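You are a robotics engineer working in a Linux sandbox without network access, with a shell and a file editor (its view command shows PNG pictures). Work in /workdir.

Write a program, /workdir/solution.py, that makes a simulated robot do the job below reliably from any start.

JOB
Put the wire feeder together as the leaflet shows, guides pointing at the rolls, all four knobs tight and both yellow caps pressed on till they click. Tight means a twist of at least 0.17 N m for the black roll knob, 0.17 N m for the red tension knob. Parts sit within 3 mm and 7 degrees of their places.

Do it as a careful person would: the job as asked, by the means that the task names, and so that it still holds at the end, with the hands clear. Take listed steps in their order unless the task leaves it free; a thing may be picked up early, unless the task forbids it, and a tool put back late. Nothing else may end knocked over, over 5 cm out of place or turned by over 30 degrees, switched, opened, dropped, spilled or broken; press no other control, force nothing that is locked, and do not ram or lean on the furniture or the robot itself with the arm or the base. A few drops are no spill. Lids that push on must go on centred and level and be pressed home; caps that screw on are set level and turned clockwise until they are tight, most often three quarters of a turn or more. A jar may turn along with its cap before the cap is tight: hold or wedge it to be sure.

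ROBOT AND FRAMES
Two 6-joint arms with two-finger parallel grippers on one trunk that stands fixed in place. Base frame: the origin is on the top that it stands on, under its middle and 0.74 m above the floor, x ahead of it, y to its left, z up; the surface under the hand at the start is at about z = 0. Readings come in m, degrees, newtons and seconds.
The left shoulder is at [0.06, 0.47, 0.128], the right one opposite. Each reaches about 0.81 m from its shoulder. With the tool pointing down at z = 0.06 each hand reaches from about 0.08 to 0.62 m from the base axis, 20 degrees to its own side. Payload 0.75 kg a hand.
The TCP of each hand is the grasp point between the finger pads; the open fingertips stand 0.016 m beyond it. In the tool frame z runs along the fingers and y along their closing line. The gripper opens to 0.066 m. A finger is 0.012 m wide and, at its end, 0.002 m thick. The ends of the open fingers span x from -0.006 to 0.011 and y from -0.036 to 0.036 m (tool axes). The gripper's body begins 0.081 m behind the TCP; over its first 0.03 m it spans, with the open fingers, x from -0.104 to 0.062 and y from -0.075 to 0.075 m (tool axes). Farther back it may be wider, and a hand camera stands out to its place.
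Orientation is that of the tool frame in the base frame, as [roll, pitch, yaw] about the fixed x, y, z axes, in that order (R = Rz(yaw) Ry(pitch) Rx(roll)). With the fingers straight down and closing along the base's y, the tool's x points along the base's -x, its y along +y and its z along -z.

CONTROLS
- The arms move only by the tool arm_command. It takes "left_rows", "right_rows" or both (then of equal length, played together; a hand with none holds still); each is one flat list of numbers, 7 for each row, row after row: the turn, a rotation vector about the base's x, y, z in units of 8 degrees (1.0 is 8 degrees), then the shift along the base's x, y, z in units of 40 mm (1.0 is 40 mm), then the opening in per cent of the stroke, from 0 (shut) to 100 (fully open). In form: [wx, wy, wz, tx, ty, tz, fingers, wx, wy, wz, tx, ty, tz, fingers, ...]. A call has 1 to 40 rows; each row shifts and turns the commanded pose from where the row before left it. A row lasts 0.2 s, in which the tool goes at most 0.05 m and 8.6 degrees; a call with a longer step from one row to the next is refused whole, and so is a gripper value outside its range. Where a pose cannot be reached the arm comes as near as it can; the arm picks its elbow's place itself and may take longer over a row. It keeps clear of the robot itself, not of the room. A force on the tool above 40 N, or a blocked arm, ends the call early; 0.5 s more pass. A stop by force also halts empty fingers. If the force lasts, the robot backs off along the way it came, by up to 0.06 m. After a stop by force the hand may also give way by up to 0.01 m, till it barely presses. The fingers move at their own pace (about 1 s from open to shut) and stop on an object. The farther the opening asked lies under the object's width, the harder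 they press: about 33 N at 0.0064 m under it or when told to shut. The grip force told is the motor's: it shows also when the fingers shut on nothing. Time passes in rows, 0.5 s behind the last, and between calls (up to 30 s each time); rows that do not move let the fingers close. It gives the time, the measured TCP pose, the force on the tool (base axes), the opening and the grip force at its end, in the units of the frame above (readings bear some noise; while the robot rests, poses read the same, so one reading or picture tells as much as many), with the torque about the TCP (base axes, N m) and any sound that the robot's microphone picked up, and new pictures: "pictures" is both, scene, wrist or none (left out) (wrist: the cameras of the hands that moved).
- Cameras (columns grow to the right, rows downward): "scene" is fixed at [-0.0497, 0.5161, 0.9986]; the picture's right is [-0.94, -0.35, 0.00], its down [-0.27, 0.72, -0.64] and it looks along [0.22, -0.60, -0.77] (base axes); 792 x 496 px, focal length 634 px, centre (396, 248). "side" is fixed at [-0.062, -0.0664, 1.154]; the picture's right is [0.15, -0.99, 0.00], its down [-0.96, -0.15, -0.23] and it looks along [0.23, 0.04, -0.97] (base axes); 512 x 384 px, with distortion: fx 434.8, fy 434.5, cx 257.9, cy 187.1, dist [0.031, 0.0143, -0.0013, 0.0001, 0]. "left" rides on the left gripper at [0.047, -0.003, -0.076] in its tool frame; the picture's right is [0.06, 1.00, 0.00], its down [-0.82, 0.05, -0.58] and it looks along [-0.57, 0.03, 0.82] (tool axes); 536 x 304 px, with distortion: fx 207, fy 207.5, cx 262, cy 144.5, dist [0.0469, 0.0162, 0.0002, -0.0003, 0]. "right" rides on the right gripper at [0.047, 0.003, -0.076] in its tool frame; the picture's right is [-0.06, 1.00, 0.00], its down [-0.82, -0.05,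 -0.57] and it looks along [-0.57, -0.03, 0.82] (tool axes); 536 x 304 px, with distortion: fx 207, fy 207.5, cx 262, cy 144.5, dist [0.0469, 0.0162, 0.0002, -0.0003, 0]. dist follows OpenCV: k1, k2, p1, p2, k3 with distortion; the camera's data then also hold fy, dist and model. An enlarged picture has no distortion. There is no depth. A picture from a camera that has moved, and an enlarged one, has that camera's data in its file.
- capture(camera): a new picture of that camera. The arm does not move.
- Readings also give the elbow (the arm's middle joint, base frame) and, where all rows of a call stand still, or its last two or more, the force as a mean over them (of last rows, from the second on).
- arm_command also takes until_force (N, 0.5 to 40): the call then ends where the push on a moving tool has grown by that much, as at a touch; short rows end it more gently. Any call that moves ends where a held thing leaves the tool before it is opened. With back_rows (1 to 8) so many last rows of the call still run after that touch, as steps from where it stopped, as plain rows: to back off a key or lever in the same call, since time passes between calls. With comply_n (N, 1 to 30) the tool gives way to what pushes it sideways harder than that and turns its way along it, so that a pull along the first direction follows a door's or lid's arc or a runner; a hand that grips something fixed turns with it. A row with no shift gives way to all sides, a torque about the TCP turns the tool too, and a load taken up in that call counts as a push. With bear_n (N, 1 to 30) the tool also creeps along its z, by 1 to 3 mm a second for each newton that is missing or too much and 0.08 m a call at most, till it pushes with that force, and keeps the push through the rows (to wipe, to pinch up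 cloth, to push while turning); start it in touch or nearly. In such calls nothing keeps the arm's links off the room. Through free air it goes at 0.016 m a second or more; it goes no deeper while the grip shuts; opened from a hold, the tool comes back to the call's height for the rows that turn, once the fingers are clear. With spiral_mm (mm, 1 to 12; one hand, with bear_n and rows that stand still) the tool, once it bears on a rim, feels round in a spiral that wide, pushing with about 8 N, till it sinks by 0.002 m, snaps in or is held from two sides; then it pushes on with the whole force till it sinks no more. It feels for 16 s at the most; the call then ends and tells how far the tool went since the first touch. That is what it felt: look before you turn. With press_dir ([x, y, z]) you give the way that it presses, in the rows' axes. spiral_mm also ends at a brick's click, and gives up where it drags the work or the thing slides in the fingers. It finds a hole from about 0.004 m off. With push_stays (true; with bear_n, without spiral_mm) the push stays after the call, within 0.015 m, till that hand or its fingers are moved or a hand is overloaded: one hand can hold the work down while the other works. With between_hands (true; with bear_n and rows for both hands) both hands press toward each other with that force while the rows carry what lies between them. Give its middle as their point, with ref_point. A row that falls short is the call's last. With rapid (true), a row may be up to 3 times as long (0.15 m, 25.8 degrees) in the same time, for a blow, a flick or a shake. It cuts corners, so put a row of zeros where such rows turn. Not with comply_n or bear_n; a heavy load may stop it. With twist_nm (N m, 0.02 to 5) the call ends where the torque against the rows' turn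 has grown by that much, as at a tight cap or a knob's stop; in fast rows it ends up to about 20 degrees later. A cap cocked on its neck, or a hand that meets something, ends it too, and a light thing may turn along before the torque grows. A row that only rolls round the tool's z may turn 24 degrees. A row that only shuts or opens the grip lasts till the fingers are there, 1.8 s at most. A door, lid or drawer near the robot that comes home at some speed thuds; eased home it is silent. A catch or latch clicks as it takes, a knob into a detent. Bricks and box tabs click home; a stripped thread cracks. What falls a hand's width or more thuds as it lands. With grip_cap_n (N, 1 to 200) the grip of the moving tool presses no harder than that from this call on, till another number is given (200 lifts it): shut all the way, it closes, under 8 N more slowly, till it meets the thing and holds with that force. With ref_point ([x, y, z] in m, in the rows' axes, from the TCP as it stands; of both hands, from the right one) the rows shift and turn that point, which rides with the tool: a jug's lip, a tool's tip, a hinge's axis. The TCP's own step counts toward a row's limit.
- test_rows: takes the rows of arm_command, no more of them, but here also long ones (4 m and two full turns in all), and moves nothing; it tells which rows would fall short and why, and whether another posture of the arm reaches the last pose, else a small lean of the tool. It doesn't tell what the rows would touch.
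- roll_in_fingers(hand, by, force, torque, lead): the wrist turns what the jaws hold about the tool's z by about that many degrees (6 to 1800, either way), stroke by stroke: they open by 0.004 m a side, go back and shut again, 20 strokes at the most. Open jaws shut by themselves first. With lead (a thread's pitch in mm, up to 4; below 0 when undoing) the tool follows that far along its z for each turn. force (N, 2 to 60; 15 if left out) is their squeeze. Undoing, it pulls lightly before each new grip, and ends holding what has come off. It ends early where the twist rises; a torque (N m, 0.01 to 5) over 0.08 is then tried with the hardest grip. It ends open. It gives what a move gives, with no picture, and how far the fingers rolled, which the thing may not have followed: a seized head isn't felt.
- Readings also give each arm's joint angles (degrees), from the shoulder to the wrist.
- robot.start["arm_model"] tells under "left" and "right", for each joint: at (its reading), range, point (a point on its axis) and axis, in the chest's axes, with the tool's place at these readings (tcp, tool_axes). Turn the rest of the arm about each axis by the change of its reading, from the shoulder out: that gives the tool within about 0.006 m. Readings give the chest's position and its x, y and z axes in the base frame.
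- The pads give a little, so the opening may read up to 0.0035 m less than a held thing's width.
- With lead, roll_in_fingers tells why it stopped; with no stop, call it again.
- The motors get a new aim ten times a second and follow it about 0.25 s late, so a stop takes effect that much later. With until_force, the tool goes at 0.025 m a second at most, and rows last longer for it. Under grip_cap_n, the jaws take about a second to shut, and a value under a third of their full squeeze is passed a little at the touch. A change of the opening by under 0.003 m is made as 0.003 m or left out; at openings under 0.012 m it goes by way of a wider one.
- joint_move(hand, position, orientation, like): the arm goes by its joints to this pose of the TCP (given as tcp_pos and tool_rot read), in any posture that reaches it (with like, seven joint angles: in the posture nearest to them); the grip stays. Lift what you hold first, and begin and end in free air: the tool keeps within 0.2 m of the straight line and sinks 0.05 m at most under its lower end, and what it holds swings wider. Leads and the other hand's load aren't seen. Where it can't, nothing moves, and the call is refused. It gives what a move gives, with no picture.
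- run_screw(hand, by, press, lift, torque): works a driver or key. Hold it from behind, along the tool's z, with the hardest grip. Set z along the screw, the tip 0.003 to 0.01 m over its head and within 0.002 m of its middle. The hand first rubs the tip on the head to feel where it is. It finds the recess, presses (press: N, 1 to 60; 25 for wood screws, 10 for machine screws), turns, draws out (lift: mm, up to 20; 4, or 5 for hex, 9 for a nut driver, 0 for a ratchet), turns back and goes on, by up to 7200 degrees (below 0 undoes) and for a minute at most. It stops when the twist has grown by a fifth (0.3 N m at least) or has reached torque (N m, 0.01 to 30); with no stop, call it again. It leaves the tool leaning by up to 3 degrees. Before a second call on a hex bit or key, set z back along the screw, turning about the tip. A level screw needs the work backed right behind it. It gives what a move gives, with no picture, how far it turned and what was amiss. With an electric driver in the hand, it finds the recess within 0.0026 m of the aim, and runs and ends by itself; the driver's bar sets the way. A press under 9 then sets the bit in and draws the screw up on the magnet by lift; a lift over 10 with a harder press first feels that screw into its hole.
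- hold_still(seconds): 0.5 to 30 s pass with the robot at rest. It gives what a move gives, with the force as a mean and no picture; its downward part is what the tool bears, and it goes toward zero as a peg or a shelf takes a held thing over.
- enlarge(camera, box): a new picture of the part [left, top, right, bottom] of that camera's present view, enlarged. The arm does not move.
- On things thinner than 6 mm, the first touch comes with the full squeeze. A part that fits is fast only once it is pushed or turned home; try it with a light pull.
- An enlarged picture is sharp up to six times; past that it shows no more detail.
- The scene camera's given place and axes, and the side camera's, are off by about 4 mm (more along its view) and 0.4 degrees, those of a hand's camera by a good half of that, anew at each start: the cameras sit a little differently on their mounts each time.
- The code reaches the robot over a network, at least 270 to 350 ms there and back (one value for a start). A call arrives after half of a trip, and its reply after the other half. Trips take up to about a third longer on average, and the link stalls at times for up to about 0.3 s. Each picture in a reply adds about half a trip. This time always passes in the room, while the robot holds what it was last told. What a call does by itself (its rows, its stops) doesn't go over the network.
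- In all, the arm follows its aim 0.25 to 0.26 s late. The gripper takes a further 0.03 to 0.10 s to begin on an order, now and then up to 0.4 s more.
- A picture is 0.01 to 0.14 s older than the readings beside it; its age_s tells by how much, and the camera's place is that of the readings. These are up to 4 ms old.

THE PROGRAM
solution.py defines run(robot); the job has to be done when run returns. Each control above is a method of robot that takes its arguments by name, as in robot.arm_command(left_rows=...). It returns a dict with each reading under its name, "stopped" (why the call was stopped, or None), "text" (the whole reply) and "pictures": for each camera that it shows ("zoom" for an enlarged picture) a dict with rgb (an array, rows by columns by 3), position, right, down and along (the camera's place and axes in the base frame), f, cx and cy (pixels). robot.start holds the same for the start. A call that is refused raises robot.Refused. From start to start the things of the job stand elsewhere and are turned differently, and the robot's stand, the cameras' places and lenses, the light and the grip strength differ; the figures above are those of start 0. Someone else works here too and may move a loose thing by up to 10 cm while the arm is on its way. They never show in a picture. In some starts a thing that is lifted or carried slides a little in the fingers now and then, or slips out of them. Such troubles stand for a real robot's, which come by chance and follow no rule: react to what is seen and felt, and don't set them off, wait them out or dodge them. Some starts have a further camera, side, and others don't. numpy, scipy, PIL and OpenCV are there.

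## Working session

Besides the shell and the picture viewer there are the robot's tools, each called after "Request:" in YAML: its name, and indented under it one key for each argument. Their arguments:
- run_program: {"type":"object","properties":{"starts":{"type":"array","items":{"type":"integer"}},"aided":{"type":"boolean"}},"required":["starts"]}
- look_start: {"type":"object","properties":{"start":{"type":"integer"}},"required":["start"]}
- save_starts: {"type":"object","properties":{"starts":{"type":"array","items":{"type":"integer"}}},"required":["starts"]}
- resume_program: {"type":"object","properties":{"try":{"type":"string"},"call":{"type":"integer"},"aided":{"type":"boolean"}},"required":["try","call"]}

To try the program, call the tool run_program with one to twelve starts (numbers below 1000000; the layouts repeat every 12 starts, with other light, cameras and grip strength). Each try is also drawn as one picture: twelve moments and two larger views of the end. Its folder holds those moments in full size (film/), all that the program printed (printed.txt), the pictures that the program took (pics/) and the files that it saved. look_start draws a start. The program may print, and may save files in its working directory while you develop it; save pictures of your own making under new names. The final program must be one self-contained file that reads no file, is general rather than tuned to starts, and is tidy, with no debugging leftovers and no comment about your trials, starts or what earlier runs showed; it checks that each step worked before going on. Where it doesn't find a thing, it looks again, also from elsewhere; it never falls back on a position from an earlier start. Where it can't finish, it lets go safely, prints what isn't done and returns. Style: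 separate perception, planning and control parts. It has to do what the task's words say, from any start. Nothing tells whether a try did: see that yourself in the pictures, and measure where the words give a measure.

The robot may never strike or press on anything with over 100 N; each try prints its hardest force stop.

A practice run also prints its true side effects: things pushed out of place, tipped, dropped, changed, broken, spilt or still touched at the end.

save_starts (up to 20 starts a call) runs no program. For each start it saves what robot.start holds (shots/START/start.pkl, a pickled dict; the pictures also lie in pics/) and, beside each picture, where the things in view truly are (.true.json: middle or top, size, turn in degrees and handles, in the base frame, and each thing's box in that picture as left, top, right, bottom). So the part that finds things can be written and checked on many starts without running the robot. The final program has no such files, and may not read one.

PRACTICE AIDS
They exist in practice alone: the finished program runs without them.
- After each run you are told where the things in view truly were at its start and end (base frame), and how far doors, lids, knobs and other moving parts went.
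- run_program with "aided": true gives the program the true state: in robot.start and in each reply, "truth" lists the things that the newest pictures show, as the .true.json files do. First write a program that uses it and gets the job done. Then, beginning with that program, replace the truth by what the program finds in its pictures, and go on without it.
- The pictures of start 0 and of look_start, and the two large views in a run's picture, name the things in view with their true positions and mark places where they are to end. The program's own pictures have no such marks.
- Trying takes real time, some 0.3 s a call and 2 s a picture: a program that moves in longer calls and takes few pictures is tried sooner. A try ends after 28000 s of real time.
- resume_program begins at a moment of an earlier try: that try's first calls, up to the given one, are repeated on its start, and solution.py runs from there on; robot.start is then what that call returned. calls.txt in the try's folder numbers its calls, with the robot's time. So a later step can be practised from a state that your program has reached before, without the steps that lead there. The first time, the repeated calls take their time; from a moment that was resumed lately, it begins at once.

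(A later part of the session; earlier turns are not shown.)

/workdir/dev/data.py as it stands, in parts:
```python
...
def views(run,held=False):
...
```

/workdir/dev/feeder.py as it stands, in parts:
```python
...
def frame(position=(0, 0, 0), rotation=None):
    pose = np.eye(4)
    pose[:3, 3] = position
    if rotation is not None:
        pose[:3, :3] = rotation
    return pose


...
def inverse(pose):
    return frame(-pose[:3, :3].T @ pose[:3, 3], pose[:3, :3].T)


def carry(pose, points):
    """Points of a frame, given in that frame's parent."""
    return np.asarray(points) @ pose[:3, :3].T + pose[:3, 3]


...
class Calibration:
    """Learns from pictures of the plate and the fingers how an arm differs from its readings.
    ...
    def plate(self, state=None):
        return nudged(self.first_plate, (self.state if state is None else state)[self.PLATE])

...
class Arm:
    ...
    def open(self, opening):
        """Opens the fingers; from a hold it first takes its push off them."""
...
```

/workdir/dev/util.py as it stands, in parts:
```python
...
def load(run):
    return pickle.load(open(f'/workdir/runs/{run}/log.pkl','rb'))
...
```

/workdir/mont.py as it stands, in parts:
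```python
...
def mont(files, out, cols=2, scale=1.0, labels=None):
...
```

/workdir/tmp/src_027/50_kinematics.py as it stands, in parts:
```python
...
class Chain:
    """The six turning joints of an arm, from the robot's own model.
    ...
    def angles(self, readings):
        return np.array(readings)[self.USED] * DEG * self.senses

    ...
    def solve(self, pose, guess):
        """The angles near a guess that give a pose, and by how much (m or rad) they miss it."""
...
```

```bash
cd /workdir; cat src/25_hand.py src/40_calibration.py; cd dev; cat > s2.py <<'EOF'
from util import *
import glob
np.set_printoptions(precision=1)
for run in sys.argv[1:]:
    L=load(run); print(run)
    for i,(n,kw,r) in enumerate(L):
        if 'twist_nm' in kw and 'refused' not in r:
            a,b=L[i-2][2],L[i-1][2]
            sh=np.array([0.06,-0.47]); p=np.array(b['right_tcp_pos'])[:2]; u=(p-sh)/np.linalg.norm(p-sh); v=np.array([-u[1],u[0]])
            def pol(x):
                q=np.array(x['right_tcp_pos']); d=q[:2]-sh
                return np.array([np.linalg.norm(d)*1e3,np.arctan2(d[1],d[0])*400,q[2]*1e3])
            def f(x):
                q=np.array(x['right_ft_force']); return np.array([q[:2]@u,q[:2]@v,q[2]])
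            print(i,'B' if 'bear_n' in kw else ' ',pol(a),pol(b)-pol(a),f(b),b['right_grip_width'],b['right_grip_force'],'->',pol(r)-pol(b),f(r),r['right_joint angles'][6],r['right_grip_width'],(r['stopped'] or '')[30:50])
EOF
python3 s2.py 022_start113 022_start108
```

```text
# =============================================================================
# The robot's own shapes (millimetres; the hand in its tool frame)
# =============================================================================

PAD_MIDDLE = np.array([2.6, 0, 0]) * MM
PINCH = np.array([1.5, 0, 8]) * MM
FINGERS_DOWN = frame(rotation=turn(X * np.pi))
FULL_OPENING = 66 * MM
ARM_BASE = (Solid().turned((0, 0, 0), Z, [(0, 108), (10, 108)], edges=False)
            .turned((0, 0, 0), Z, [(10, 62), (70, 78), (160, 78)], edges=False)
            .box((-200, -55, 0), (0, 55, 60), edges=False))
TRUNK = (Solid().turned((0, 0, 0), Z, [(0, 47), (40, 47), (95, 32)], edges=False)
         .turned((0, 0, 60), unit(np.array([-0.3, 0, 1])), [(0, 22), (600, 22)], edges=False))


def finger_shapes(opening):
    """The two fingers; their edges are the lines that stand out in the hand camera's pictures."""
    shape = Solid(1.5)
    for side in (-1, 1):
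        def place(points):
            return (np.array(points) + (0, opening / 2 / MM, 0)) * (1, side, 1) + PAD_MIDDLE / MM
        shape.block(place([(-36.0, 8.6, -70), (-4.6, 0, 16), (-36.0, 36.0, -70), (-4.6, 3.3, 16),
                           (23.3, 8.6, -70), (4.6, 0, 16), (23.3, 36.0, -70), (4.6, 3.3, 16)]), edges=False)
        shape.block(place(list(itertools.product((-36, 25), (24, 44), (-70, -43)))), edges=False)
        for line in ([(4.97, 3.89, 14.92), (11.40, 15.12, -14.60)], [(3.8, -0.06, 16), (-3.8, -0.06, 16)],
                     [(-5.40, 0.13, 14.17), (-26.96, 6.17, -45)]):
            shape.line_mark(*place(line), X)
    return shape


@cache
def hand_points(opening):
    """Points all over the fingers and the hand, to test what they would touch."""
    finger = []
    for z in (16, 12, 7, 2, -4, -12, -22, -32):
        back = 16 - z
        finger += itertools.product(np.linspace(-5 - 0.36 * back, 5 + 0.22 * back, 3 + back // 12), (0, 3.5 + 0.38 * back), [z])
    finger += itertools.product((-36, -16, 5, 25), (6, 25, 44), (-43, -70, -111))
    finger = np.array(finger) + (PAD_MIDDLE + opening / 2 * Y) / MM
    body = [*itertools.product((-104, -75), (-25, 0, 25), (-80, -115, -150)), *itertools.product((62,), (-20, 20), (-70, -111)),
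            *itertools.product((-35, 35), (-35, 35), (-150, -190, -230))]
    return np.concatenate([finger, finger * (1, -1, 1), body]) * MM
# =============================================================================
# Perception: where the hand truly is
# =============================================================================

class Calibration:
    """Learns from pictures of the plate and the fingers how an arm differs from its readings.

    A Kalman filter over the joints' offsets, their sag, the camera's mount, the plate's place
    and a small rest error of the tool that holds only near the posture where it was seen.
    """

    OFFSETS, SAG, MOUNT, PLATE, REST = slice(0, 6), slice(6, 8), slice(8, 14), slice(14, 20), slice(20, 26)
    SPREAD = np.r_[np.array([0.7, 0.7, 0.7, 2.5, 2.5, 2.5]) * DEG, [0.15 * DEG] * 2,
                   [0.3 * DEG] * 3, [3 * MM] * 3,
                   [0.02 * DEG] * 2, 1.5 * DEG, [10 * MM] * 2, 0.3 * MM,
                   [0.12 * DEG] * 3, [0.4 * MM] * 3]
    NO_FIT = 60

    def __init__(self, chain, mount):
        self.chain, self.stated_mount = chain, mount
        self.begin(frame(-Z))

    def begin(self, plate):
        """Starts to learn afresh, from a rough pose of the plate."""
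        self.first_plate = plate
        self.state = np.zeros(len(self.SPREAD))
        self.covariance = np.diag(self.SPREAD ** 2)
        self.last_angles = self.chain.rest

    def _nearness(self, angles):
        return np.exp(-np.linalg.norm((angles - self.last_angles) * (2, 2, 2, 2, 2, 1)))

    def tool(self, angles, state=None):
        """The tool's true pose at these readings of the joints."""
        state = self.state if state is None else state
        pose, points, _ = self.chain.place(angles)
        true = angles + state[self.OFFSETS]
        true[1:3] += state[self.SAG] * np.linalg.norm(pose[:2, 3] - points[1:3, :2], axis=1) / 0.3
        return nudged(self.chain.pose(true), self._nearness(angles) * state[self.REST])

    def mount(self, state=None):
        return nudged(self.stated_mount, (self.state if state is None else state)[self.MOUNT])

    def plate(self, state=None):
        return nudged(self.first_plate, (self.state if state is None else state)[self.PLATE])

    def angles_for(self, pose, guess):
        """The readings at which the tool truly has this pose, or None where there are none near the guess."""
        angles, miss = self.chain.solve(pose, guess)
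        for _ in range(3):
            if miss > 0.02:
                return None
            angles, miss = self.chain.solve(pose @ inverse(self.tool(angles)) @ self.chain.pose(angles), angles)
        return angles if miss < 1e-4 else None

    def _observe(self, view, solid, seen_at, screens, least_support):
        """Fits a solid whose pose in the camera's frame is seen_at(state), and learns from the fit.

        Gives the misfit (chi squared) between the fit and what was expected, NO_FIT where nothing was learnt.
        """
        expected = seen_at(self.state)
        slopes = np.column_stack([step_between(expected, seen_at(self.state + 1e-5 * change))
                                  for change in np.eye(len(self.state))]) / 1e-5
        noise = scatter(0.03, 0.1)
        doubt = slopes @ self.covariance @ slopes.T + noise
        guesses = 40 if doubt[:3, :3].trace() > (1.5 * DEG) ** 2 or doubt[5, 5] > (1.5 * MM) ** 2 else 1
        fit = locate(view, solid, expected, 2 * doubt, screens, guesses)
        if fit.support < least_support or fit.count < 40:
            print('   no fit', round(fit.support, 2), fit.count)  #D
            return self.NO_FIT
        information = 0.3 * fit.information
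        weight = np.linalg.solve(np.eye(6) + information @ doubt, information)
        miss = step_between(expected, fit.pose)
        print('   fit', round(fit.support, 2), fit.count, 'chi2', round(miss @ weight @ miss, 1), miss[:3] / DEG, miss[3:] / MM)  #D
        if miss @ weight @ miss >= self.NO_FIT:
            return self.NO_FIT
        gain = self.covariance @ slopes.T @ weight
        self.state = self.state + gain @ miss
        self.covariance = self.covariance - gain @ slopes @ self.covariance
        return miss @ weight @ miss

    def see_fingers(self, view, opening):
        self._observe(view, finger_shapes(opening), lambda state: inverse(self.mount(state)), (), 0.73)

    def see_plate(self, view, angles, screens, least_support):
        keep = np.ones(len(self.state))
        keep[self.REST] = self._nearness(angles)
        self.state, self.last_angles = self.state * keep, angles
        self.covariance = self.covariance * np.outer(keep, keep) + np.diag((1 - keep ** 2) * self.SPREAD ** 2)

        def seen_at(state):
            return inverse(self.tool(angles, state) @ self.mount(state)) @ self.plate(state)
        return self._observe(view, PLATE, seen_at, screens, least_support)
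022_start113
176 B [404.5 431.1  85.1] [ 0.4 -0.6  0.6] [ 0.2 -0.2  0.2] 0.0244 12.5 -> [ -1.7 -17.3  -2.2] [ 1.1 -0.1 -1. ] -78.2 0.004  the torque grew by 
185 B [402.8 429.9  84.6] [-0.   1.5 -1.4] [-1.9  0.7  5.5] 0.0244 14.5 -> [ 0.4  0.2 -1.5] [0.3 0.1 7.7] 161.6 0.0244 
194 B [402.2 432.1  79.8] [ 0.5 -0.9  0.3] [-2.1  0.9 -0.4] 0.024 14.6 -> [-0.3  0.3 -1.1] [-7.4  0.7  5.4] 162.1 0.024 
202   [401.2 431.4  76.5] [-0.3  0.5  0.9] [ 1.3 -0.3  0.5] 0.0232 12.5 -> [ 0.6 -1.1 -0.3] [ 0.2 -0.4 -0.1] 161.2 0.0228 
210   [402.9 430.7  79.5] [0.3 0.4 0.2] [-2.8  1.6  0. ] 0.024 13.2 -> [ 0.1  0.6 -1.1] [-0.3  0.8  0.9] 161.2 0.024 
218   [402.5 430.9  76.6] [1.3 0.  1.2] [-1.8 -0.3 -0.5] 0.024 13.5 -> [ 0.6  1.1 -0.9] [-1.2  0.8 -0.4] 162.0 0.024 
224   [401.9 430.9  79.4] [-0.6  0.8 -2.1] [-2.2 -0.4  3.8] 0.0244 13.5 -> [ 0.6 -0.5 -1.2] [0.7 1.2 6.2] 161.4 0.0244 
233   [403.1 430.7  75.6] [0.2 0.7 0.5] [ 2.5 -0.2 -0.4] 0.024 14.0 -> [9.4 5.1 5.9] [15.   0.7 -5.9] 161.2 0.0172 
292 B [327.3 376.2  83. ] [ 0.2 -0.5  0.4] [-0.2 -0.4  0.3] 0.024 13.8 -> [-0.3  0.9 -2.1] [-9.1  0.8  7.4] 161.9 0.024 
301 B [328.2 374.6  83. ] [0.2 0.5 0.1] [-5.1  0.9 -0.3] 0.024 13.5 -> [ -5.  -21.1  -0.3] [-0.7 -0.7  2.3] -68.0 0.006  the torque grew by 
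311 B [326.5 375.2  82. ] [-0.1  0.8 -1.7] [ 0.4 -0.3  0.2] 0.0232 12.0 -> [ 1.   1.5 -4.4] [-1.4  0.9 12.4] 162.3 0.0224 
320   [325.2 375.3  83.8] [-1.2  1.4 -0.5] [ 3.8 -0.2 -0.7] 0.024 13.9 -> [ 1.3 -0.1  0.7] [2.  0.2 0. ] 162.7 0.024 
328   [326.2 376.   80.6] [ 0.1 -0.   0.9] [ 0.9  0.1 -2.8] 0.0244 13.7 -> [ 0.2  0.8 -0.1] [-0.9 -0.   0.4] 162.5 0.024 
336   [325.2 375.1  79.2] [0.1 0.9 0.3] [ 0.4  0.1 -0.5] 0.0244 15.0 -> [1.  0.6 1.8] [-0.8 -0.7  0.2] 161.7 0.024 
344   [324.6 375.1  78.2] [0.2 1.2 1.2] [ 1.2  0.4 -1.4] 0.0244 14.8 -> [1.4 0.8 1.2] [ 3.4 -1.  -0.5] 162.5 0.024 
352   [324.1 375.8  77.6] [1.  0.6 1.6] [5.1 1.4 0. ] 0.0244 13.6 -> [0.9 0.4 1.6] [ 1.8 -0.2 -0.1] 162.1 0.024 
360   [326.7 375.4  80.6] [0.5 0.2 1.4] [3.1 0.4 0. ] 0.024 13.6 -> [-10.4 -15.4  -0.3] [-0.9  0.2  0.7] -41.5 0.0  the torque grew by 
498 B [458.2 390.5  89.8] [-0.1  1.  -0.3] [0.2 0.3 5.9] 0.0236 13.3 -> [ 0.1 -0.1 -1.2] [-4.7 -0.2  7.3] 162.6 0.0236 
507 B [459.  391.5  87. ] [ 0.8 -0.8  1.6] [-5.4 -0.8 -0.3] 0.0236 14.0 -> [ 0.   1.1 -1.6] [-7.2  0.2  7.6] 162.9 0.0236 
515   [459.3 391.1  88.4] [ 0.3 -0.2  0.7] [-3.   0.3  1.2] 0.024 12.7 -> [-0.3  0.7 -1.6] [-3.9 -0.5  0.3] 162.1 0.024 
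521   [458.1 390.9  88.2] [-1.2  0.8 -2.8] [-1.9 -0.3  0. ] 0.0244 14.6 -> [ 0.3 -0.6 -1.2] [-0.7 -0.1 -0.6] 162.4 0.0244 
528   [458.4 390.6  85.1] [0.1 0.5 0. ] [-5.2 -0.1  1.3] 0.0244 14.1 -> [-0.   0.3 -1.2] [-3.8 -0.6  0.4] 162.5 0.0244 
534   [457.7 391.   84.6] [-0.1  0.4 -0.2] [ 3.1 -1.2  1.4] 0.024 14.0 -> [-0.  -0.1 -1.4] [-2.7 -0.3  1. ] 162.7 0.024 
542   [460.5 391.8  82.5] [ 0.2 -1.   0.3] [-1.1  0.1 -0.7] 0.024 14.6 -> [-1.7  9.2 -0.1] [-0.8  1.7  2.5] 94.3 0.0212 : the torque grew by
666 B [349.3 295.5  89.3] [-0.3 -0.1  0.1] [-3.3  0.7 -0.4] 0.024 14.3 -> [ 0.  -0.2 -1.5] [-5.   0.3 11.6] 161.8 0.024 
675 B [349.5 295.6  86. ] [ 0.2 -0.4  0.2] [-3.2 -0.3  0.1] 0.0244 13.8 -> [-0.4  0.1 -2.3] [-7.7  0.3  8.6] 162.5 0.024 
683   [348.9 294.9  85.9] [0.1 0.3 0. ] [-4.1 -0.5 -0.1] 0.0244 14.1 -> [-0.1  0.2 -0.7] [-1.5 -0.1  1.5] 161.9 0.024 
691   [349.4 295.   85.2] [0.2 0.1 0.4] [-0.3 -0.2 -2.5] 0.0244 12.8 -> [-0.1  0.6 -0.5] [-0.6  0.2 -0.8] 162.0 0.0244 
699   [350.4 295.4  84.7] [ 0.2 -0.5  0.3] [-1.7 -0.5  0.8] 0.024 13.1 -> [-0.3  1.  -0.6] [ 0.1 -0.1  0.5] 162.3 0.024 
707   [350.5 295.8  83.2] [-0.  -0.9  0.4] [ 1.4 -0.3  1.3] 0.024 13.2 -> [-0.2  0.9 -0.7] [0.1 0.1 0.4] 162.0 0.024 
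715   [350.  295.7  81.8] [ 0.1 -0.7  0.2] [ 1.7  1.  -0.6] 0.024 14.0 -> [ 5.7 10.1  1. ] [0.7 0.7 0.9] 132.3 0.02 : the torque grew by
022_start108
202 B [396.6 427.2  80.1] [ 0.6 -0.6 -0.2] [-0.8 -0.6  1.7] 0.0226 13.8 -> [-2.   0.6 -4.4] [-2.1  0.2  2.3] 161.1 0.0226 
209 B [395.7 426.4  79.7] [0.7 0.3 0.8] [-1.2 -0.3  0.5] 0.0232 13.3 -> [-2.2 -0.1 -5.2] [-4.5 -0.2  3.4] 160.7 0.0226 
217   [398.4 426.7  81.5] [ 0.1 -0.8 -0.3] [-3.6  0.1  0.9] 0.0239 13.2 -> [-2.8  1.1 -5.1] [-5.3 -0.3  4.1] 161.3 0.0227 
225   [396.6 427.1  79.9] [-0.  -0.4  0. ] [ 1.  -0.1  0.3] 0.0239 14.1 -> [-1.1  0.3 -1. ] [-2.3  0.4  1.1] 160.7 0.0238 
233   [396.3 426.6  76.1] [-0.3  0.3 -0.7] [-0.8  0.4  5.2] 0.024 14.0 -> [-0.4  0.3 -4.1] [ 2.  -0.6  1.6] 161.3 0.0226 
241   [397.3 426.2  78.2] [0.3 0.1 1. ] [ 1.2  0.2 -1.4] 0.0239 14.1 -> [-2.4  0.6 -0.4] [-5.9 -0.2  1.6] 160.7 0.0239 
249   [397.4 428.6  76.7] [ 0.4 -2.1  0.1] [-5.3 -0.4  3. ] 0.0239 13.9 -> [-2.7 -0.5 -4.4] [-0.1 -0.4  0.2] 109.1 0.0229 : the torque grew by
284 B [319.2 371.9  78.6] [0.2 0.  0.1] [-3.4 -0.9  0.6] 0.0241 12.6 -> [ 1.   0.6 -3.3] [-0.4  0.9  5.8] 162.2 0.0226 
292 B [319.3 371.7  77.3] [ 0.9 -0.1  1.3] [-0.5  0.3  0.3] 0.0232 13.5 -> [-0.9  0.3 -1.9] [-5.4  1.1  3.3] 162.3 0.0226 
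300   [318.6 372.2  76.7] [0.3 0.1 0.2] [-5.4  0.1 -0.3] 0.0236 13.9 -> [-0.7 -1.  -1.2] [-4.1  0.   3.7] 161.5 0.0226 
308   [320.7 371.7  78.1] [ 0.2 -0.3  0.2] [-2.5 -0.2  0.2] 0.0232 13.6 -> [-1.1  0.8 -0.8] [-3.   0.3  0.7] 161.3 0.0228 
315   [320.  372.6  75.4] [ 0.  -0.9  0.2] [-4.2 -1.3  0.1] 0.0232 13.5 -> [-0.5  0.5 -1.9] [-3.1 -1.4  3. ] 162.0 0.0226 
322   [320.8 371.9  74.5] [ 0.6 -0.6  0.1] [-2.1 -0.6 -0.5] 0.0232 12.9 -> [-1.1  1.  -2.1] [-2.2  0.7  2.8] 160.8 0.0226 
330   [320.6 371.5  74.3] [ 0.5 -0.6  1.2] [ 0.7  0.  -0.3] 0.023 13.8 -> [-0.8  2.5 -0.7] [ 0.  -0.9  2. ] 133.0 0.0228 : the torque grew by
479 B [451.6 386.8  86.1] [ 0.2  0.4 -0.4] [-0.5  0.  -0.3] 0.0229 13.6 -> [-0.4 -0.4 -4. ] [-3.5  0.6  1.8] 161.4 0.0226 
488 B [455.5 387.   90.9] [ 0.6 -0.8  2. ] [-3.5 -0.4 -0.5] 0.0238 13.4 -> [ -0.3 -15.7  -1.1] [-4.  -0.8 -0.4] -94.2 0.0006  the held thing left
500 B [449.9 386.3  82.2] [-0.2  1.4 -0.8] [2.4 0.2 5.3] 0.0242 13.5 -> [ 4.2  0.1 -2.4] [ 5.4 -0.1  9. ] 161.8 0.0226 
509   [451.6 386.9  82.5] [-0.2  0.6 -0.3] [-1.7 -0.6  2.1] 0.0234 13.9 -> [ 1.2 -0.5 -1.5] [ 2.1 -0.9  4.7] 162.4 0.0226 
517   [451.7 386.6  82.7] [-0.6  0.7 -0.8] [-2.9  0.8  2.1] 0.0236 13.4 -> [ 1.1 -0.2 -2.2] [4.7 0.6 5. ] 161.3 0.0226 
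524   [452.9 386.6  83.8] [ 1.  -0.   0.1] [-5.8 -0.5  2.4] 0.0239 13.8 -> [ 0.2  1.2 -2.1] [-2.3 -0.   6.5] 161.6 0.0236 
532   [453.2 387.5  83.3] [-0.4 -0.6 -1.3] [-5.1 -0.4  1.9] 0.0242 14.1 -> [ 1.4  0.7 -2.4] [-0.8 -0.2  3.8] 162.2 0.023 
539   [453.2 387.2  78.7] [-0.8 -0.2 -0.6] [4.5 0.8 0.8] 0.024 13.1 -> [ 2.7  0.9 -0.6] [11.4  0.1  0.3] 161.4 0.0226 
548   [452.7 387.8  79.6] [ 0.1 -1.   0. ] [-2.1 -1.2  0.9] 0.0239 13.4 -> [-3.2 -3.4 -1.6] [-4.8 -1.9  4.6] -51.6 0.0228  the torque grew by 
684 B [343.5 292.   89. ] [0.3 0.1 0. ] [4.  0.6 0.5] 0.0244 13.5 -> [ 0.3  0.3 -2.9] [ 0.7 -0.7  4.7] 162.2 0.0244 
692 B [344.1 291.5  85.1] [-0.7  0.9  0.3] [4.6 0.  1. ] 0.0242 13.8 -> [ 0.  -0.7 -3. ] [-1.5 -0.3  5.3] 163.0 0.024 
700   [343.1 293.   84.7] [-1.2 -0.2  0. ] [ 6.7  0.1 -3.9] 0.0233 12.9 -> [ 2.1 -0.9 -1.7] [ 8.2  0.4 -0.7] 163.1 0.0228 
708   [342.8 292.4  84. ] [-0.5  0.1  0.3] [ 1.9  0.  -0.4] 0.0239 13.4 -> [ 1.5 -1.   1.2] [-1.6 -0.6  0. ] 163.2 0.0239 
715   [344.1 291.3  83.3] [ 0.   0.9 -0.2] [ 5.5  0.2 -0.4] 0.0242 13.8 -> [1.2 0.5 0.5] [ 6.3 -0.   0.5] 163.4 0.0239 
724   [343.5 292.4  82.2] [ 0.2 -0.1  0.9] [ 5.6 -0.8  0.1] 0.0242 13.7 -> [1.8 0.2 1.8] [ 5.3  0.2 -0.2] 162.6 0.0239 
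731   [345.  291.6  83.4] [ 0.1  0.4 -0.2] [ 4.8 -0.4 -0.5] 0.0242 14.2 -> [ 5.7 12.3  3.1] [ 0.3  0.7 -0.1] 124.0 0.019 : the torque grew by
```

```bash
cd /workdir; cat src/50_kinematics.py | sed -n 1,73p; cd dev; python3 build.py; cat > s3.py <<'EOF'
from util import *
import glob, feeder as F, os
from scipy.spatial.transform import Rotation as R
np.set_printoptions(precision=1)
rows=[]
for d in sorted(glob.glob('/workdir/runs/02[124568]_*/views.pkl')+glob.glob('/workdir/runs/01[6-9]_*/views.pkl')):
    run=d.split('/')[-2]; L=load(run); V=pickle.load(open(d,'rb'))
    if not V or 'state' not in V[0] or len(V[0]['state'])!=26: continue
    ch=F.Chain(L[0][2],'right')
    for i,(n,kw,r) in enumerate(L):
        if 'twist_nm' in kw and 'refused' not in r:
            v=[v for v in V if v['call']<i][-1]
            c=F.Calibration(ch,np.eye(4)); c.first_plate=v['first']; c.state=v['state']; c.last_angles=v['angles']
            b=L[i-1][2]
            def tool(b):
                pose=F.frame(np.array(b['right_tcp_pos']),R.from_euler('xyz',b['right_tool_rot'],degrees=True).as_matrix())
                return c.tool(ch.solve(pose,ch.angles(np.array(b['right_joint angles'],float)))[0])
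            T=tool(b)
            st=min([s for s in F.LEAFLET_STEPS if s.fastening=='thread'],key=lambda s:np.linalg.norm(((c.plate()@s.seat)-T)[:2,3]))
            p=(c.plate()@st.seat)[:3,3].copy(); p[2]=T[2,3]-0.008
            e=F.carry(F.inverse(T),p)*1e3; e2=F.carry(F.inverse(tool(r)),p)*1e3
            rows.append((run,i,st.kind.name[:3],'bear_n' in kw,e,e2,r['right_joint angles'][6],r['right_grip_width'],bool(r['stopped']),T[2,3]*1e3))
pickle.dump(rows,open('/workdir/tmp/strokes.pkl','wb'))
E=np.array([x[4][0] for x in rows]); W=np.array([x[7] for x in rows]); B=np.array([x[3] for x in rows]); S=np.array([x[8] for x in rows]); E2=np.array([x[5][0] for x in rows])
print(len(rows),E.mean(),E.std())
for lo in np.arange(-5,5,0.5):
    m=(E>=lo)&(E<lo+0.5)
    if m.any(): print(lo,m.sum(),'lost',(W[m]<0.0218).sum(),'| first strokes',(m&B).sum(),'stopped',(m&B&S).sum(),'e after',np.median(E2[m]).round(1))
EOF
python3 s3.py
```

```text
# =============================================================================
# Planning: the arm's joints
# =============================================================================

class Chain:
    """The six turning joints of an arm, from the robot's own model.

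    Angles are in radians and count in the right arm's sense; three joints of the left arm read the other way.
    """

    USED = [0, 1, 3, 4, 5, 6]

    def __init__(self, start, side):
        model = start['arm_model'][side]
        chest = frame(start['chest position'], np.transpose(start['chest axes']))
        self.senses = np.array([-1, 1, 1, -1, 1, -1]) if side == 'left' else np.ones(6)
        self.rest = self.angles(model['at'])
        self.limits = np.sort(np.column_stack([self.angles(end) for end in np.transpose(model['range'])]))
        self.points = carry(chest, np.array(model['point'])[self.USED])
        self.axes = unit(np.array(model['axis'])[self.USED] @ chest[:3, :3].T) * self.senses[:, None]
        self.tool = chest @ frame(model['tcp'], Rotation.from_matrix(np.transpose(model['tool_axes'])).as_matrix())
        self.shoulder = self.points[1]
        upper, fore, hand = np.diff([*self.points[[1, 2, 4]], self.tool[:3, 3]], axis=0)
        self.upper_arm, self.forearm, self.hand = np.linalg.norm([upper, fore, hand], axis=1)
        self.crank = np.arctan2(np.cross(Z, upper) @ self.axes[1], upper[2]) - self.rest[1]

    def angles(self, readings):
        return np.array(readings)[self.USED] * DEG * self.senses

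    def wrist(self, pose):
        """Where the wrist is, seen from the shoulder, when the tool has this pose."""
        return pose[:3, 3] - self.hand * pose[:3, 2] - self.shoulder

    def elbow_up(self, pose):
        """About the angles that give a pose within reach, with the elbow up."""
        wrist = self.wrist(pose)
        reach, upper, fore = np.linalg.norm(wrist), self.upper_arm, self.forearm
        slope = np.arccos(wrist[2] / reach)
        shoulder = slope - np.arccos((reach ** 2 + upper ** 2 - fore ** 2) / (2 * reach * upper)) - self.crank
        forearm = slope + np.arccos((reach ** 2 + fore ** 2 - upper ** 2) / (2 * reach * fore))
        from_forearm = (turn(Z * heading(wrist)) @ turn(Y * forearm)).T @ pose[:3, :3]
        return np.array([heading(wrist), shoulder, forearm - shoulder, heading(from_forearm[:, 2]),
                         tilt_of(from_forearm), heading(from_forearm[2] * (-1, 1, 1))])

    def place(self, angles):
        """The tool's pose at these angles, and a point and the direction of each joint's axis."""
        moved, points, axes = np.eye(4), [], []
        for point, axis, angle in zip(self.points, self.axes, angles - self.rest):
            points.append(carry(moved, point))
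            axes.append(moved[:3, :3] @ axis)
            rotation = turn(axis * angle)
            moved = moved @ frame(point - rotation @ point, rotation)
        return moved @ self.tool, np.array(points), np.array(axes)

    def pose(self, angles):
        return self.place(angles)[0]

    def slopes(self, angles):
        """The tool's pose, and its step for a small turn of each joint."""
        pose, points, axes = self.place(angles)
        return pose, np.c_[axes, np.cross(axes, pose[:3, 3] - points)].T

    def solve(self, pose, guess):
        """The angles near a guess that give a pose, and by how much (m or rad) they miss it."""
        angles = np.array(guess, float)
        for _ in range(30):
            reached, slopes = self.slopes(angles)
            miss = step_between(reached, pose)
            if np.abs(miss).max() < 1e-5:
                break
            change = np.linalg.solve(slopes.T @ slopes + 1e-5 * np.eye(6), slopes.T @ miss)
            angles += change * min(1.0, 0.5 / np.abs(change).max())
        return angles, np.abs(miss).max()
1535 -0.5167276439017245 1.4597128138707016
-5.0 1 lost 0 | first strokes 0 stopped 0 e after -2.3
-4.5 17 lost 2 | first strokes 4 stopped 1 e after -3.0
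-4.0 24 lost 1 | first strokes 4 stopped 1 e after -2.8
-3.5 35 lost 3 | first strokes 3 stopped 0 e after -1.7
-3.0 71 lost 2 | first strokes 19 stopped 2 e after -1.3
-2.5 95 lost 3 | first strokes 29 stopped 1 e after -0.9
-2.0 142 lost 3 | first strokes 33 stopped 0 e after -1.1
-1.5 159 lost 1 | first strokes 52 stopped 0 e after -0.7
-1.0 203 lost 3 | first strokes 47 stopped 0 e after -0.6
-0.5 193 lost 2 | first strokes 53 stopped 0 e after -0.2
0.0 206 lost 1 | first strokes 63 stopped 0 e after 0.3
0.5 164 lost 1 | first strokes 60 stopped 0 e after 0.7
1.0 114 lost 0 | first strokes 34 stopped 0 e after 1.2
1.5 56 lost 0 | first strokes 16 stopped 0 e after 1.6
2.0 40 lost 0 | first strokes 11 stopped 0 e after 2.0
2.5 8 lost 0 | first strokes 1 stopped 0 e after 1.1
3.0 4 lost 0 | first strokes 0 stopped 0 e after 1.0
3.5 1 lost 0 | first strokes 0 stopped 0 e after 4.0
4.5 1 lost 0 | first strokes 0 stopped 0 e after 0.3
```

View /workdir/runs/027_start152/film.png

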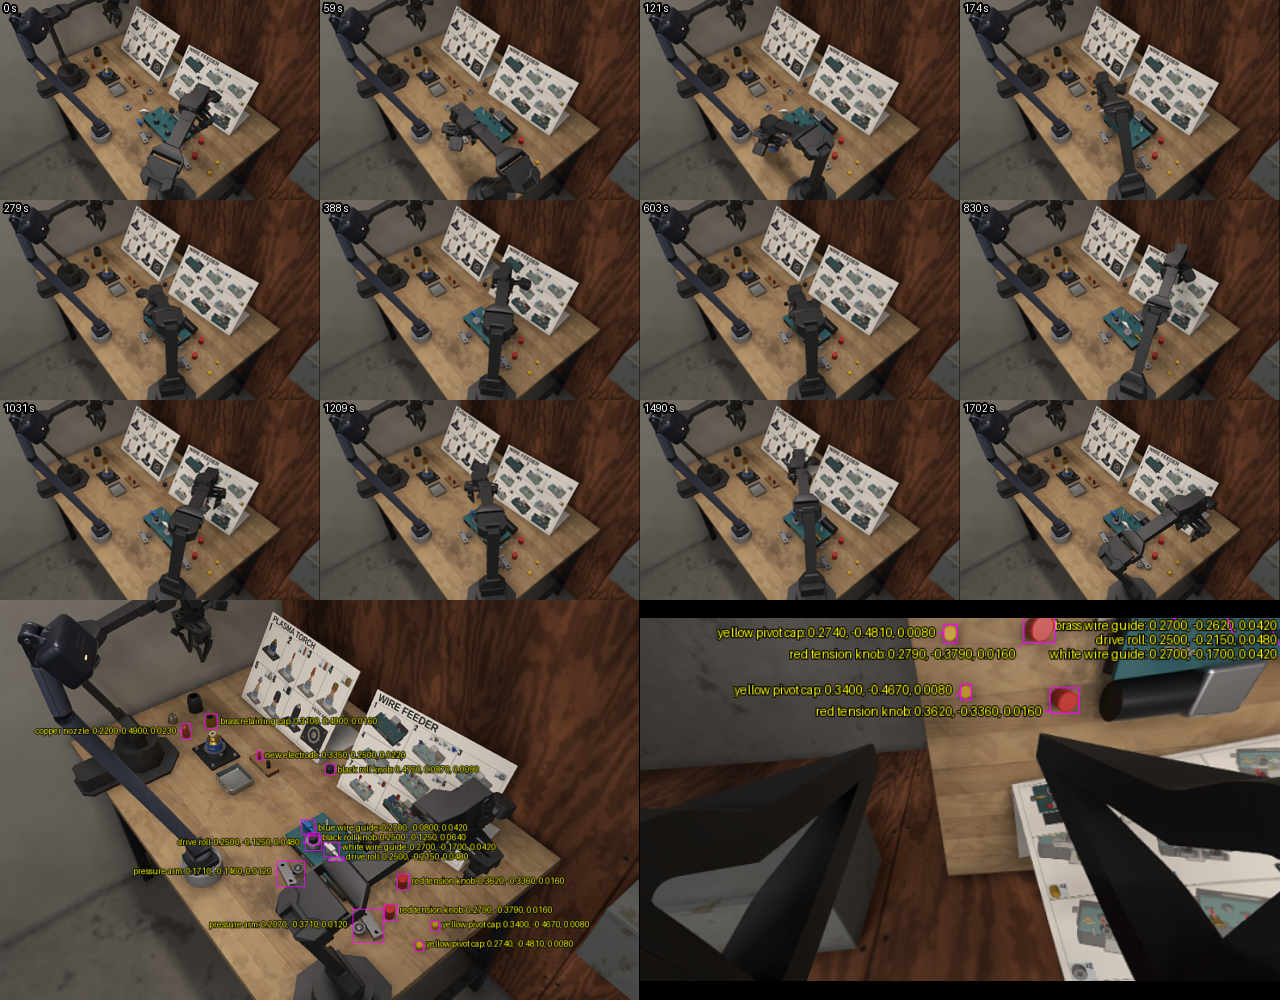

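```bash
cd /workdir; ls runs/027_start152/pics/*.png | sed 's/.*\///;s/.png//;s/_right/r/;s/_left/L/' | tr '\n' ' '; echo; awk '$2>480 && $2<900' runs/027_start152/calls.txt | awk '{printf "%s:%s:%s  ", $1,$2,substr($4,1,1)}'; echo; grep -n "black" runs/028_start152/out.txt | head -60
```

```text
000L 000r 000_scene 000_side 003r 006r 009r 012r 014r 017r 020r 022r 025r 028r 030r 033r 035r 038r 040r 043r 047r 050r 056r 059r 068r 071r 077r 080r 084r 090r 093r 100r 102r 111r 115r 118r 124r 127r 131r 137r 139r 146r 148r 154r 159r 162r 174r 176r 183r 185r 190r 192r 201r 206r 208r 210r 212r 214r 217r 219r 221r 223r 225r 227r 230r 232r 234r 236r 238r 240r 243r 245r 247r 249r 251r 254r 260r 262r 267r 339r 341r 343r 345r 348r 350r 352r 354r 356r 358r 360r 362r 364r 366r 368r 371r 373r 375r 378r 380r 382r 384r 387r 389r 391r 393r 395r 397r 399r 401r 403r 406r 409r 411r 413r 415r 417r 419r 421r 423r 425r 427r 429r 432r 434r 436r 438r 440r 442r 444r 446r 448r 450r 454r 456r 458r 460r 462r 464r 466r 468r 470r 473r 475r 477r 480r 482r 484r 486r 488r 490r 492r 494r 496r 498r 500r 502r 505r 507r 509r 511r 513r 515r 517r 519r 521r 523r 525r 527r 531r 533r 535r 537r 540r 542r 544r 546r 548r 550r 552r 554r 556r 558r 561r 563r 565r 567r 569r 571r 573r 575r 577r 579r 581r 583r 585r 587r 589r 592r 594r 597r 599r 602r 604r 607r 609r 611r 614r 616r 618r 620r 622r 624r 626r 628r 630r 632r 634r 636r 638r 640r 642r 644r 646r 649r 651r 653r 655r 657r 659r 661r 664r 666r 668r 670r 673r 676r 678r 680r 682r 684r 686r 688r 690r 692r 694r 696r 698r 700r 702r 704r 706r 708r 711r 713r 715r 717r 719r 721r 723r 725r 727r 730r 732r 734r 736r 739r 742r 744r 746r 748r 750r 752r 754r 756r 758r 761r 764r 766r 768r 770r 773r 775r 777r 779r 781r 783r 785r 787r 789r 791r 793r 795r 797r 799r 801r 803r 806r 809r 812r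 814r 816r 818r 820r 822r 824r 826r 828r 830r 832r 834r 836r 838r 840r 843r 845r 847r 849r 852r 854r 856r 858r 860r 862r 864r 866r 868r 870r 
229:481.9:a  230:482.2:c  231:483.9:a  232:485.4:a  233:487.1:a  234:488.3:a  235:489.8:a  236:492.2:a  237:496.0:a  238:497.2:a  239:498.9:a  240:500.3:a  241:504.1:a  242:505.6:a  243:508.0:a  244:511.9:a  245:513.2:a  246:514.7:a  247:516.4:a  248:517.8:a  249:521.6:a  250:523.2:a  251:524.6:a  252:526.2:a  253:528.6:a  254:532.8:a  255:534.2:a  256:535.7:a  257:539.6:a  258:541.0:a  259:543.5:a  260:547.3:a  261:548.7:a  262:550.2:a  263:551.6:a  264:555.4:a  265:557.1:a  266:558.5:a  267:560.0:a  268:562.3:a  269:566.2:a  270:567.6:a  271:569.1:a  272:573.0:a  273:574.7:a  274:576.1:a  275:577.7:a  276:580.1:a  277:584.7:a  278:586.2:a  279:587.6:a  280:591.5:a  281:593.2:a  282:594.7:a  283:596.2:a  284:598.6:a  285:602.7:a  286:604.2:a  287:606.6:a  288:608.0:a  289:609.7:a  290:610.7:a  291:611.7:a  292:612.8:a  293:613.8:a  294:615.0:a  295:617.3:a  296:618.7:a  297:619.0:c  298:624.3:a  299:624.6:c  300:627.7:a  301:628.0:c  302:631.1:a  303:631.4:c  304:634.5:a  305:634.8:c  306:637.4:a  307:637.7:c  308:640.8:a  309:641.1:c  310:643.7:a  311:644.0:c  312:646.4:a  313:646.7:c  314:650.0:a  315:650.4:c  316:653.7:a  317:654.0:c  318:656.1:a  319:656.5:c  320:660.2:a  321:660.5:c  322:663.2:a  323:663.5:c  324:666.5:a  325:666.8:c  326:669.3:a  327:669.6:c  328:672.9:a  329:673.1:c  330:676.3:a  331:676.6:c  332:686.6:a  333:689.0:a  334:689.4:c  335:695.0:a  336:695.3:c  337:698.3:a  338:698.6:c  339:701.9:a  340:702.3:c  341:704.8:a  342:705.1:c  343:708.4:a  344:708.7:c  345:713.2:a  346:713.6:c  347:717.0:a  348:717.3:c  349:720.5:a  350:720.9:c  351:724.0:a  352:724.3:c  353:728.7:a  354:729.1:c  355:732.0:a  356:732.5:c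  357:736.8:a  358:737.1:c  359:738.5:a  360:739.6:a  361:739.9:c  362:744.2:a  363:744.5:c  364:747.2:a  365:747.5:c  366:751.4:a  367:751.7:c  368:754.6:a  369:754.9:c  370:758.7:a  371:759.1:c  372:762.2:a  373:762.6:c  374:765.2:a  375:765.5:c  376:770.0:a  377:770.2:c  378:773.2:a  379:773.5:c  380:776.4:a  381:776.7:c  382:780.2:a  383:780.5:c  384:785.5:a  385:785.8:c  386:788.6:a  387:788.9:c  388:792.3:a  389:792.6:c  390:795.4:a  391:795.7:c  392:799.3:a  393:799.6:c  394:802.9:a  395:803.2:c  396:805.7:a  397:806.0:c  398:810.4:a  399:810.8:c  400:813.8:a  401:814.3:c  402:818.7:a  403:819.1:c  404:829.9:a  405:832.3:a  406:832.6:c  407:835.7:a  408:836.1:c  409:839.7:a  410:840.0:c  411:843.1:a  412:843.5:c  413:846.9:a  414:847.2:c  415:850.5:a  416:850.8:c  417:853.2:a  418:853.6:c  419:857.8:a  420:858.2:c  421:861.2:a  422:861.6:c  423:863.2:a  424:864.2:a  425:864.6:c  426:870.1:a  427:870.4:c  428:873.5:a  429:873.8:c  430:877.4:a  431:877.8:c  432:881.4:a  433:881.7:c  434:884.8:a  435:885.1:c  436:887.6:a  437:888.0:c  438:892.5:a  439:892.8:c  440:896.5:a  441:896.9:c  
25:   NEW black roll knob 0.37 0.98 0.71 0.72 [365.4 -78.    9. ] 0
32:   again black roll knob 0.22 0.9 0.87 0.61 [ 1.1 -0.4  0. ]
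36:  search ['black roll knob']
40:  search ['black roll knob']
44:  search ['black roll knob']
46:  search ['black roll knob']
48:  search ['black roll knob']
52:  search ['black roll knob']
54:  search ['black roll knob']
56:  search ['black roll knob']
59:  search ['black roll knob']
61:   NEW black roll knob 0.33 0.71 0.79 0.63 [460.  102.4   9. ] 0
103:   again black roll knob 0.21 0.96 0.84 0.65 [ 0.5 -2.5  0. ]
183:   again black roll knob 0.18 0.68 0.85 0.71 [1.5 0.6 0. ]
224:===== black roll knob (inlet side) call 155
226:   again black roll knob 0.13 1.0 0.8 0.37 [-0.5  0.8  0. ]
290:   seated black roll knob (inlet side) | 0.41 192 [ 0.2 -1.5  0. ] [0.4 0.2 0.3] 0.95 0.96
292:===== black roll knob (outlet side) call 249
316:   NEW black roll knob 0.44 1.0 0.74 0.74 [480.   85.6   9. ] 0
322:   again black roll knob 0.13 0.99 0.86 0.5 [-2.8 -1.   0. ]
340:   again black roll knob 0.14 1.0 0.87 0.63 [-0.2  0.9  0. ]
341:  search ['black roll knob']
343:   NEW black roll knob 0.31 1.0 0.73 0.73 [178.9  31.8   9. ] 0
345:   again black roll knob 0.13 1.0 0.87 0.5 [-1.6 -0.1  0. ]
404:   seated black roll knob (outlet side) | 0.35 192 [-0.3 -0.6  0. ] [-0.  -0.1 -1. ] 0.95 0.97
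641:  INSPECT black roll knob (outlet side)
643:   seated black roll knob (outlet side) | 0.45 191 [ 0.4 -0.3 -0. ] [-0.  -0.5  2.4] 0.95 0.99
644:  INSPECT black roll knob (inlet side)
646:   seated black roll knob (inlet side) | 0.41 191 [-0.1 -0.3  0. ] [0.4 0.3 0.2] 0.95 0.98
```

```bash
cd /workdir/dev; cat > s4.py <<'EOF'
from util import *
import json
K=np.array([0.475,0.087,0.009]); out=[]
for f in sorted(glob.glob('/workdir/runs/027_start152/pics/*_right.json')):
    j=json.load(open(f)); d=K-j['position']; c=np.array([d@j['right'],d@j['down'],d@j['along']])
    if c[2]<=0: continue
    u,v=c[:2]/c[2]*j['f']+(j['cx'],j['cy'])
    if 0<u<536 and 0<v<304: out.append((np.linalg.norm(d),f,u,v))
out.sort(); print(len(out))
for o in out[:40]: print(round(o[0],2),o[1][-14:],round(o[2]),round(o[3]))
ims=[];lab=[];seen=[]
for d,f,u,v in out:
    if any(abs(u-a)+abs(v-b)<12 for a,b in seen): continue
    seen.append((u,v)); im=cv2.imread(f[:-4]+'png')[:,:,::-1].copy(); cv2.circle(im,(int(u),int(v)),25,(0,255,0),1); ims.append(im); lab.append(f'{f[-14:-11]} {d:.2f}')
mont(ims[:12],'/workdir/tmp/m152.png',3,1.0,lab)
EOF
python3 s4.py; cat ../src/35_colour.py
```

```text
206
0.17 254_right.json 44 34
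0.17 174_right.json 107 96
0.17 260_right.json 57 27
0.18 162_right.json 110 82
0.22 124_right.json 63 116
0.22 118_right.json 73 121
0.3 100_right.json 465 174
0.3 093_right.json 472 174
0.32 219_right.json 425 38
0.32 247_right.json 429 31
0.32 799_right.json 424 35
0.33 232_right.json 56 39
0.34 818_right.json 358 137
0.34 682_right.json 358 137
0.34 616_right.json 357 135
0.34 362_right.json 358 138
0.34 636_right.json 358 136
0.34 210_right.json 358 136
0.34 748_right.json 358 135
0.34 482_right.json 355 135
0.34 502_right.json 357 135
0.34 702_right.json 356 137
0.34 773_right.json 358 135
0.34 548_right.json 360 136
0.34 417_right.json 359 133
0.34 360_right.json 356 134
0.34 847_right.json 352 138
0.34 569_right.json 359 135
0.35 440_right.json 358 130
0.35 033_right.json 274 168
0.35 035_right.json 355 131
0.35 251_right.json 356 138
0.35 666_right.json 143 163
0.35 234_right.json 149 158
0.36 732_right.json 144 162
0.36 154_right.json 27 208
0.36 862_right.json 146 164
0.36 864_right.json 362 173
0.36 668_right.json 362 172
0.36 734_right.json 362 171
# =============================================================================
# Perception: colours, the plate and the leaflets
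# =============================================================================

def ramp(value, zero, one):
    return np.clip((value - zero) / (one - zero), 0, 1)


class Colours:
    """A view's colours as seen against the table's own, which takes out light and colour cast."""

    def __init__(self, view):
        self.view = view
        red, green, blue = np.log(view.image + 6).transpose(2, 0, 1)
        tones = np.stack([red - green, blue - green, green], axis=2)
        pixels = view.pixels_of_base(TABLE_GRID)
        column, row = np.round(pixels[view.shows(pixels)]).astype(int).T
        samples = tones[row, column]
        wood = samples[(samples[:, 0] > 0.08) & (samples[:, 1] < -0.2)]
        self.table_tone = np.median(wood, axis=0) if len(wood) > 10 else np.array([0.3, -0.4, 4.6])
        self.redder, self.bluer, self.lighter = (tones - np.float32(self.table_tone)).transpose(2, 0, 1)

    @cached_property
    def marks(self):
        """For each colour's name, how much each pixel has that colour (0 to 1)."""
        redder, bluer, lighter = self.redder, self.bluer, self.lighter
        neutral = ramp(redder, -0.42, -0.3) * ramp(redder, 0.2, 0.08) * ramp(bluer, -0.2, -0.08)
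        grey, dark = neutral * ramp(bluer, 0.07, 0.18), neutral * ramp(lighter, -1.0, -1.4)
        golden = ramp(redder, 0.36, 0.24) * ramp(redder, -0.3, -0.15)
        return {'wood': ramp(np.hypot(redder, bluer), 0.22, 0.12) * ramp(lighter, -1.2, -0.8),
                'teal': ramp(redder, -0.4, -0.6) * ramp(bluer, 0.75, 0.6),
                'paper': ramp(bluer, 0.12, 0.22) * ramp(lighter, 0.0, 0.25),
                'steel': grey,
                'white': grey * ramp(lighter, -0.9, -0.5),
                'black': np.maximum(grey * ramp(lighter, 0.4, 0.0), dark),
                'blue': ramp(bluer, 0.42, 0.58) * ramp(redder, -0.1, -0.2),
                'red': ramp(redder, 0.3, 0.5) * ramp(bluer, -0.5, -0.3),
                'brass': golden * ramp(bluer, -0.1, -0.25),
                'yellow': golden * ramp(bluer, -0.25, -0.5)}


def rectangle_probes(corners):
    """Points inside and just outside a rectangle, and the weight of each (below zero outside)."""
    origin, along, across = corners[0], corners[1] - corners[0], corners[3] - corners[0]
    size = np.linalg.norm([along, across], axis=1)
    spots = np.random.default_rng(0).uniform(-20 * MM, size + 20 * MM, (900, 2))
    depth = np.minimum(spots, size - spots).min(axis=1)
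    keep = (depth < 15 * MM) | (np.arange(len(spots)) % 6 == 0)
    inside = depth[keep] > 0
    return origin + spots[keep] / size @ [along, across], np.where(inside, 1 / inside.sum(), -0.7 / (~inside).sum())


def best_placement(marks, corners, tries):
    """Where a rectangle (x, y, yaw) best covers what is marked in several views, and how well.

    marks: (view, how much each pixel has the rectangle's colour, weight). tries: places to start from.
    """
    probes, weights = rectangle_probes(corners)
    random = np.random.default_rng(0)

    def cover(places, stride):
        x, y, z = probes[::stride].T
        cos, sin = np.cos(places[:, 2:]), np.sin(places[:, 2:])
        points = np.stack(np.broadcast_arrays(places[:, :1] + cos * x - sin * y, places[:, 1:2] + sin * x + cos * y, z), axis=2)
        return sum(weight * stride * view.values(mark - 0.25, points) @ weights[::stride] for view, mark, weight in marks)

    for spread, stride in ((30, 6), (20, 4), (10, 3), (5, 2), (2, 1)):
        best = tries[np.argsort(-cover(tries, stride))[:15]]
        tries = np.r_[best, np.repeat(best, 20, axis=0) + random.normal(size=(20 * len(best), 3)) * spread * MM * (1, 1, 6)]
    scores = cover(tries, 1)
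    x, y, yaw = tries[scores.argmax()]
    return upright((x, y, 0), yaw), scores.max()


def find_plate(views):
    """The plate's rough pose, or None. Its motor tells which way round it stands."""
    marks = [Colours(view).marks for view in views]
    tries = np.random.default_rng(0).uniform((0.0, -0.6, -np.pi), (0.65, 0.3, 0), (3000, 3))
    pose, score = best_placement([(view, mark['teal'], 1.0) for view, mark in zip(views, marks)], PLATE_TOP, tries)

    def motor_seen(pose):
        return sum(view.values(mark['black'] - mark['wood'], carry(pose, MOTOR_TOP)).sum() for view, mark in zip(views, marks))

    pose = max(pose, pose @ upright((0, 15 * MM, 0), np.pi), key=motor_seen)
    return shifted(pose, PLATE_HEIGHT * Z) if score > 0.2 else None


def find_leaflets(views, weights):
    """The poses of the leaflets, which stand on the table facing the robot."""
    marks = [(view, Colours(view).marks['paper'], weight) for view, weight in zip(views, weights)]
    tries = np.random.default_rng(0).uniform((0.33, -0.55, -125 * DEG), (0.65, 0.5, -55 * DEG), (2000, 3))
    found = []
    while len(found) < 2:
        pose, score = best_placement(marks, LEAFLET_FACE, tries)
        print('   leaflet', carry(pose, (0, .0955, 0)) / MM, heading(pose[:3, 0]) / DEG, score)  #D
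        if score < 0.1:
            break
        found.append(pose)
        tries = tries[np.linalg.norm(tries[:, :2] - pose[:2, 3], axis=1) > 0.42]
    return found
```

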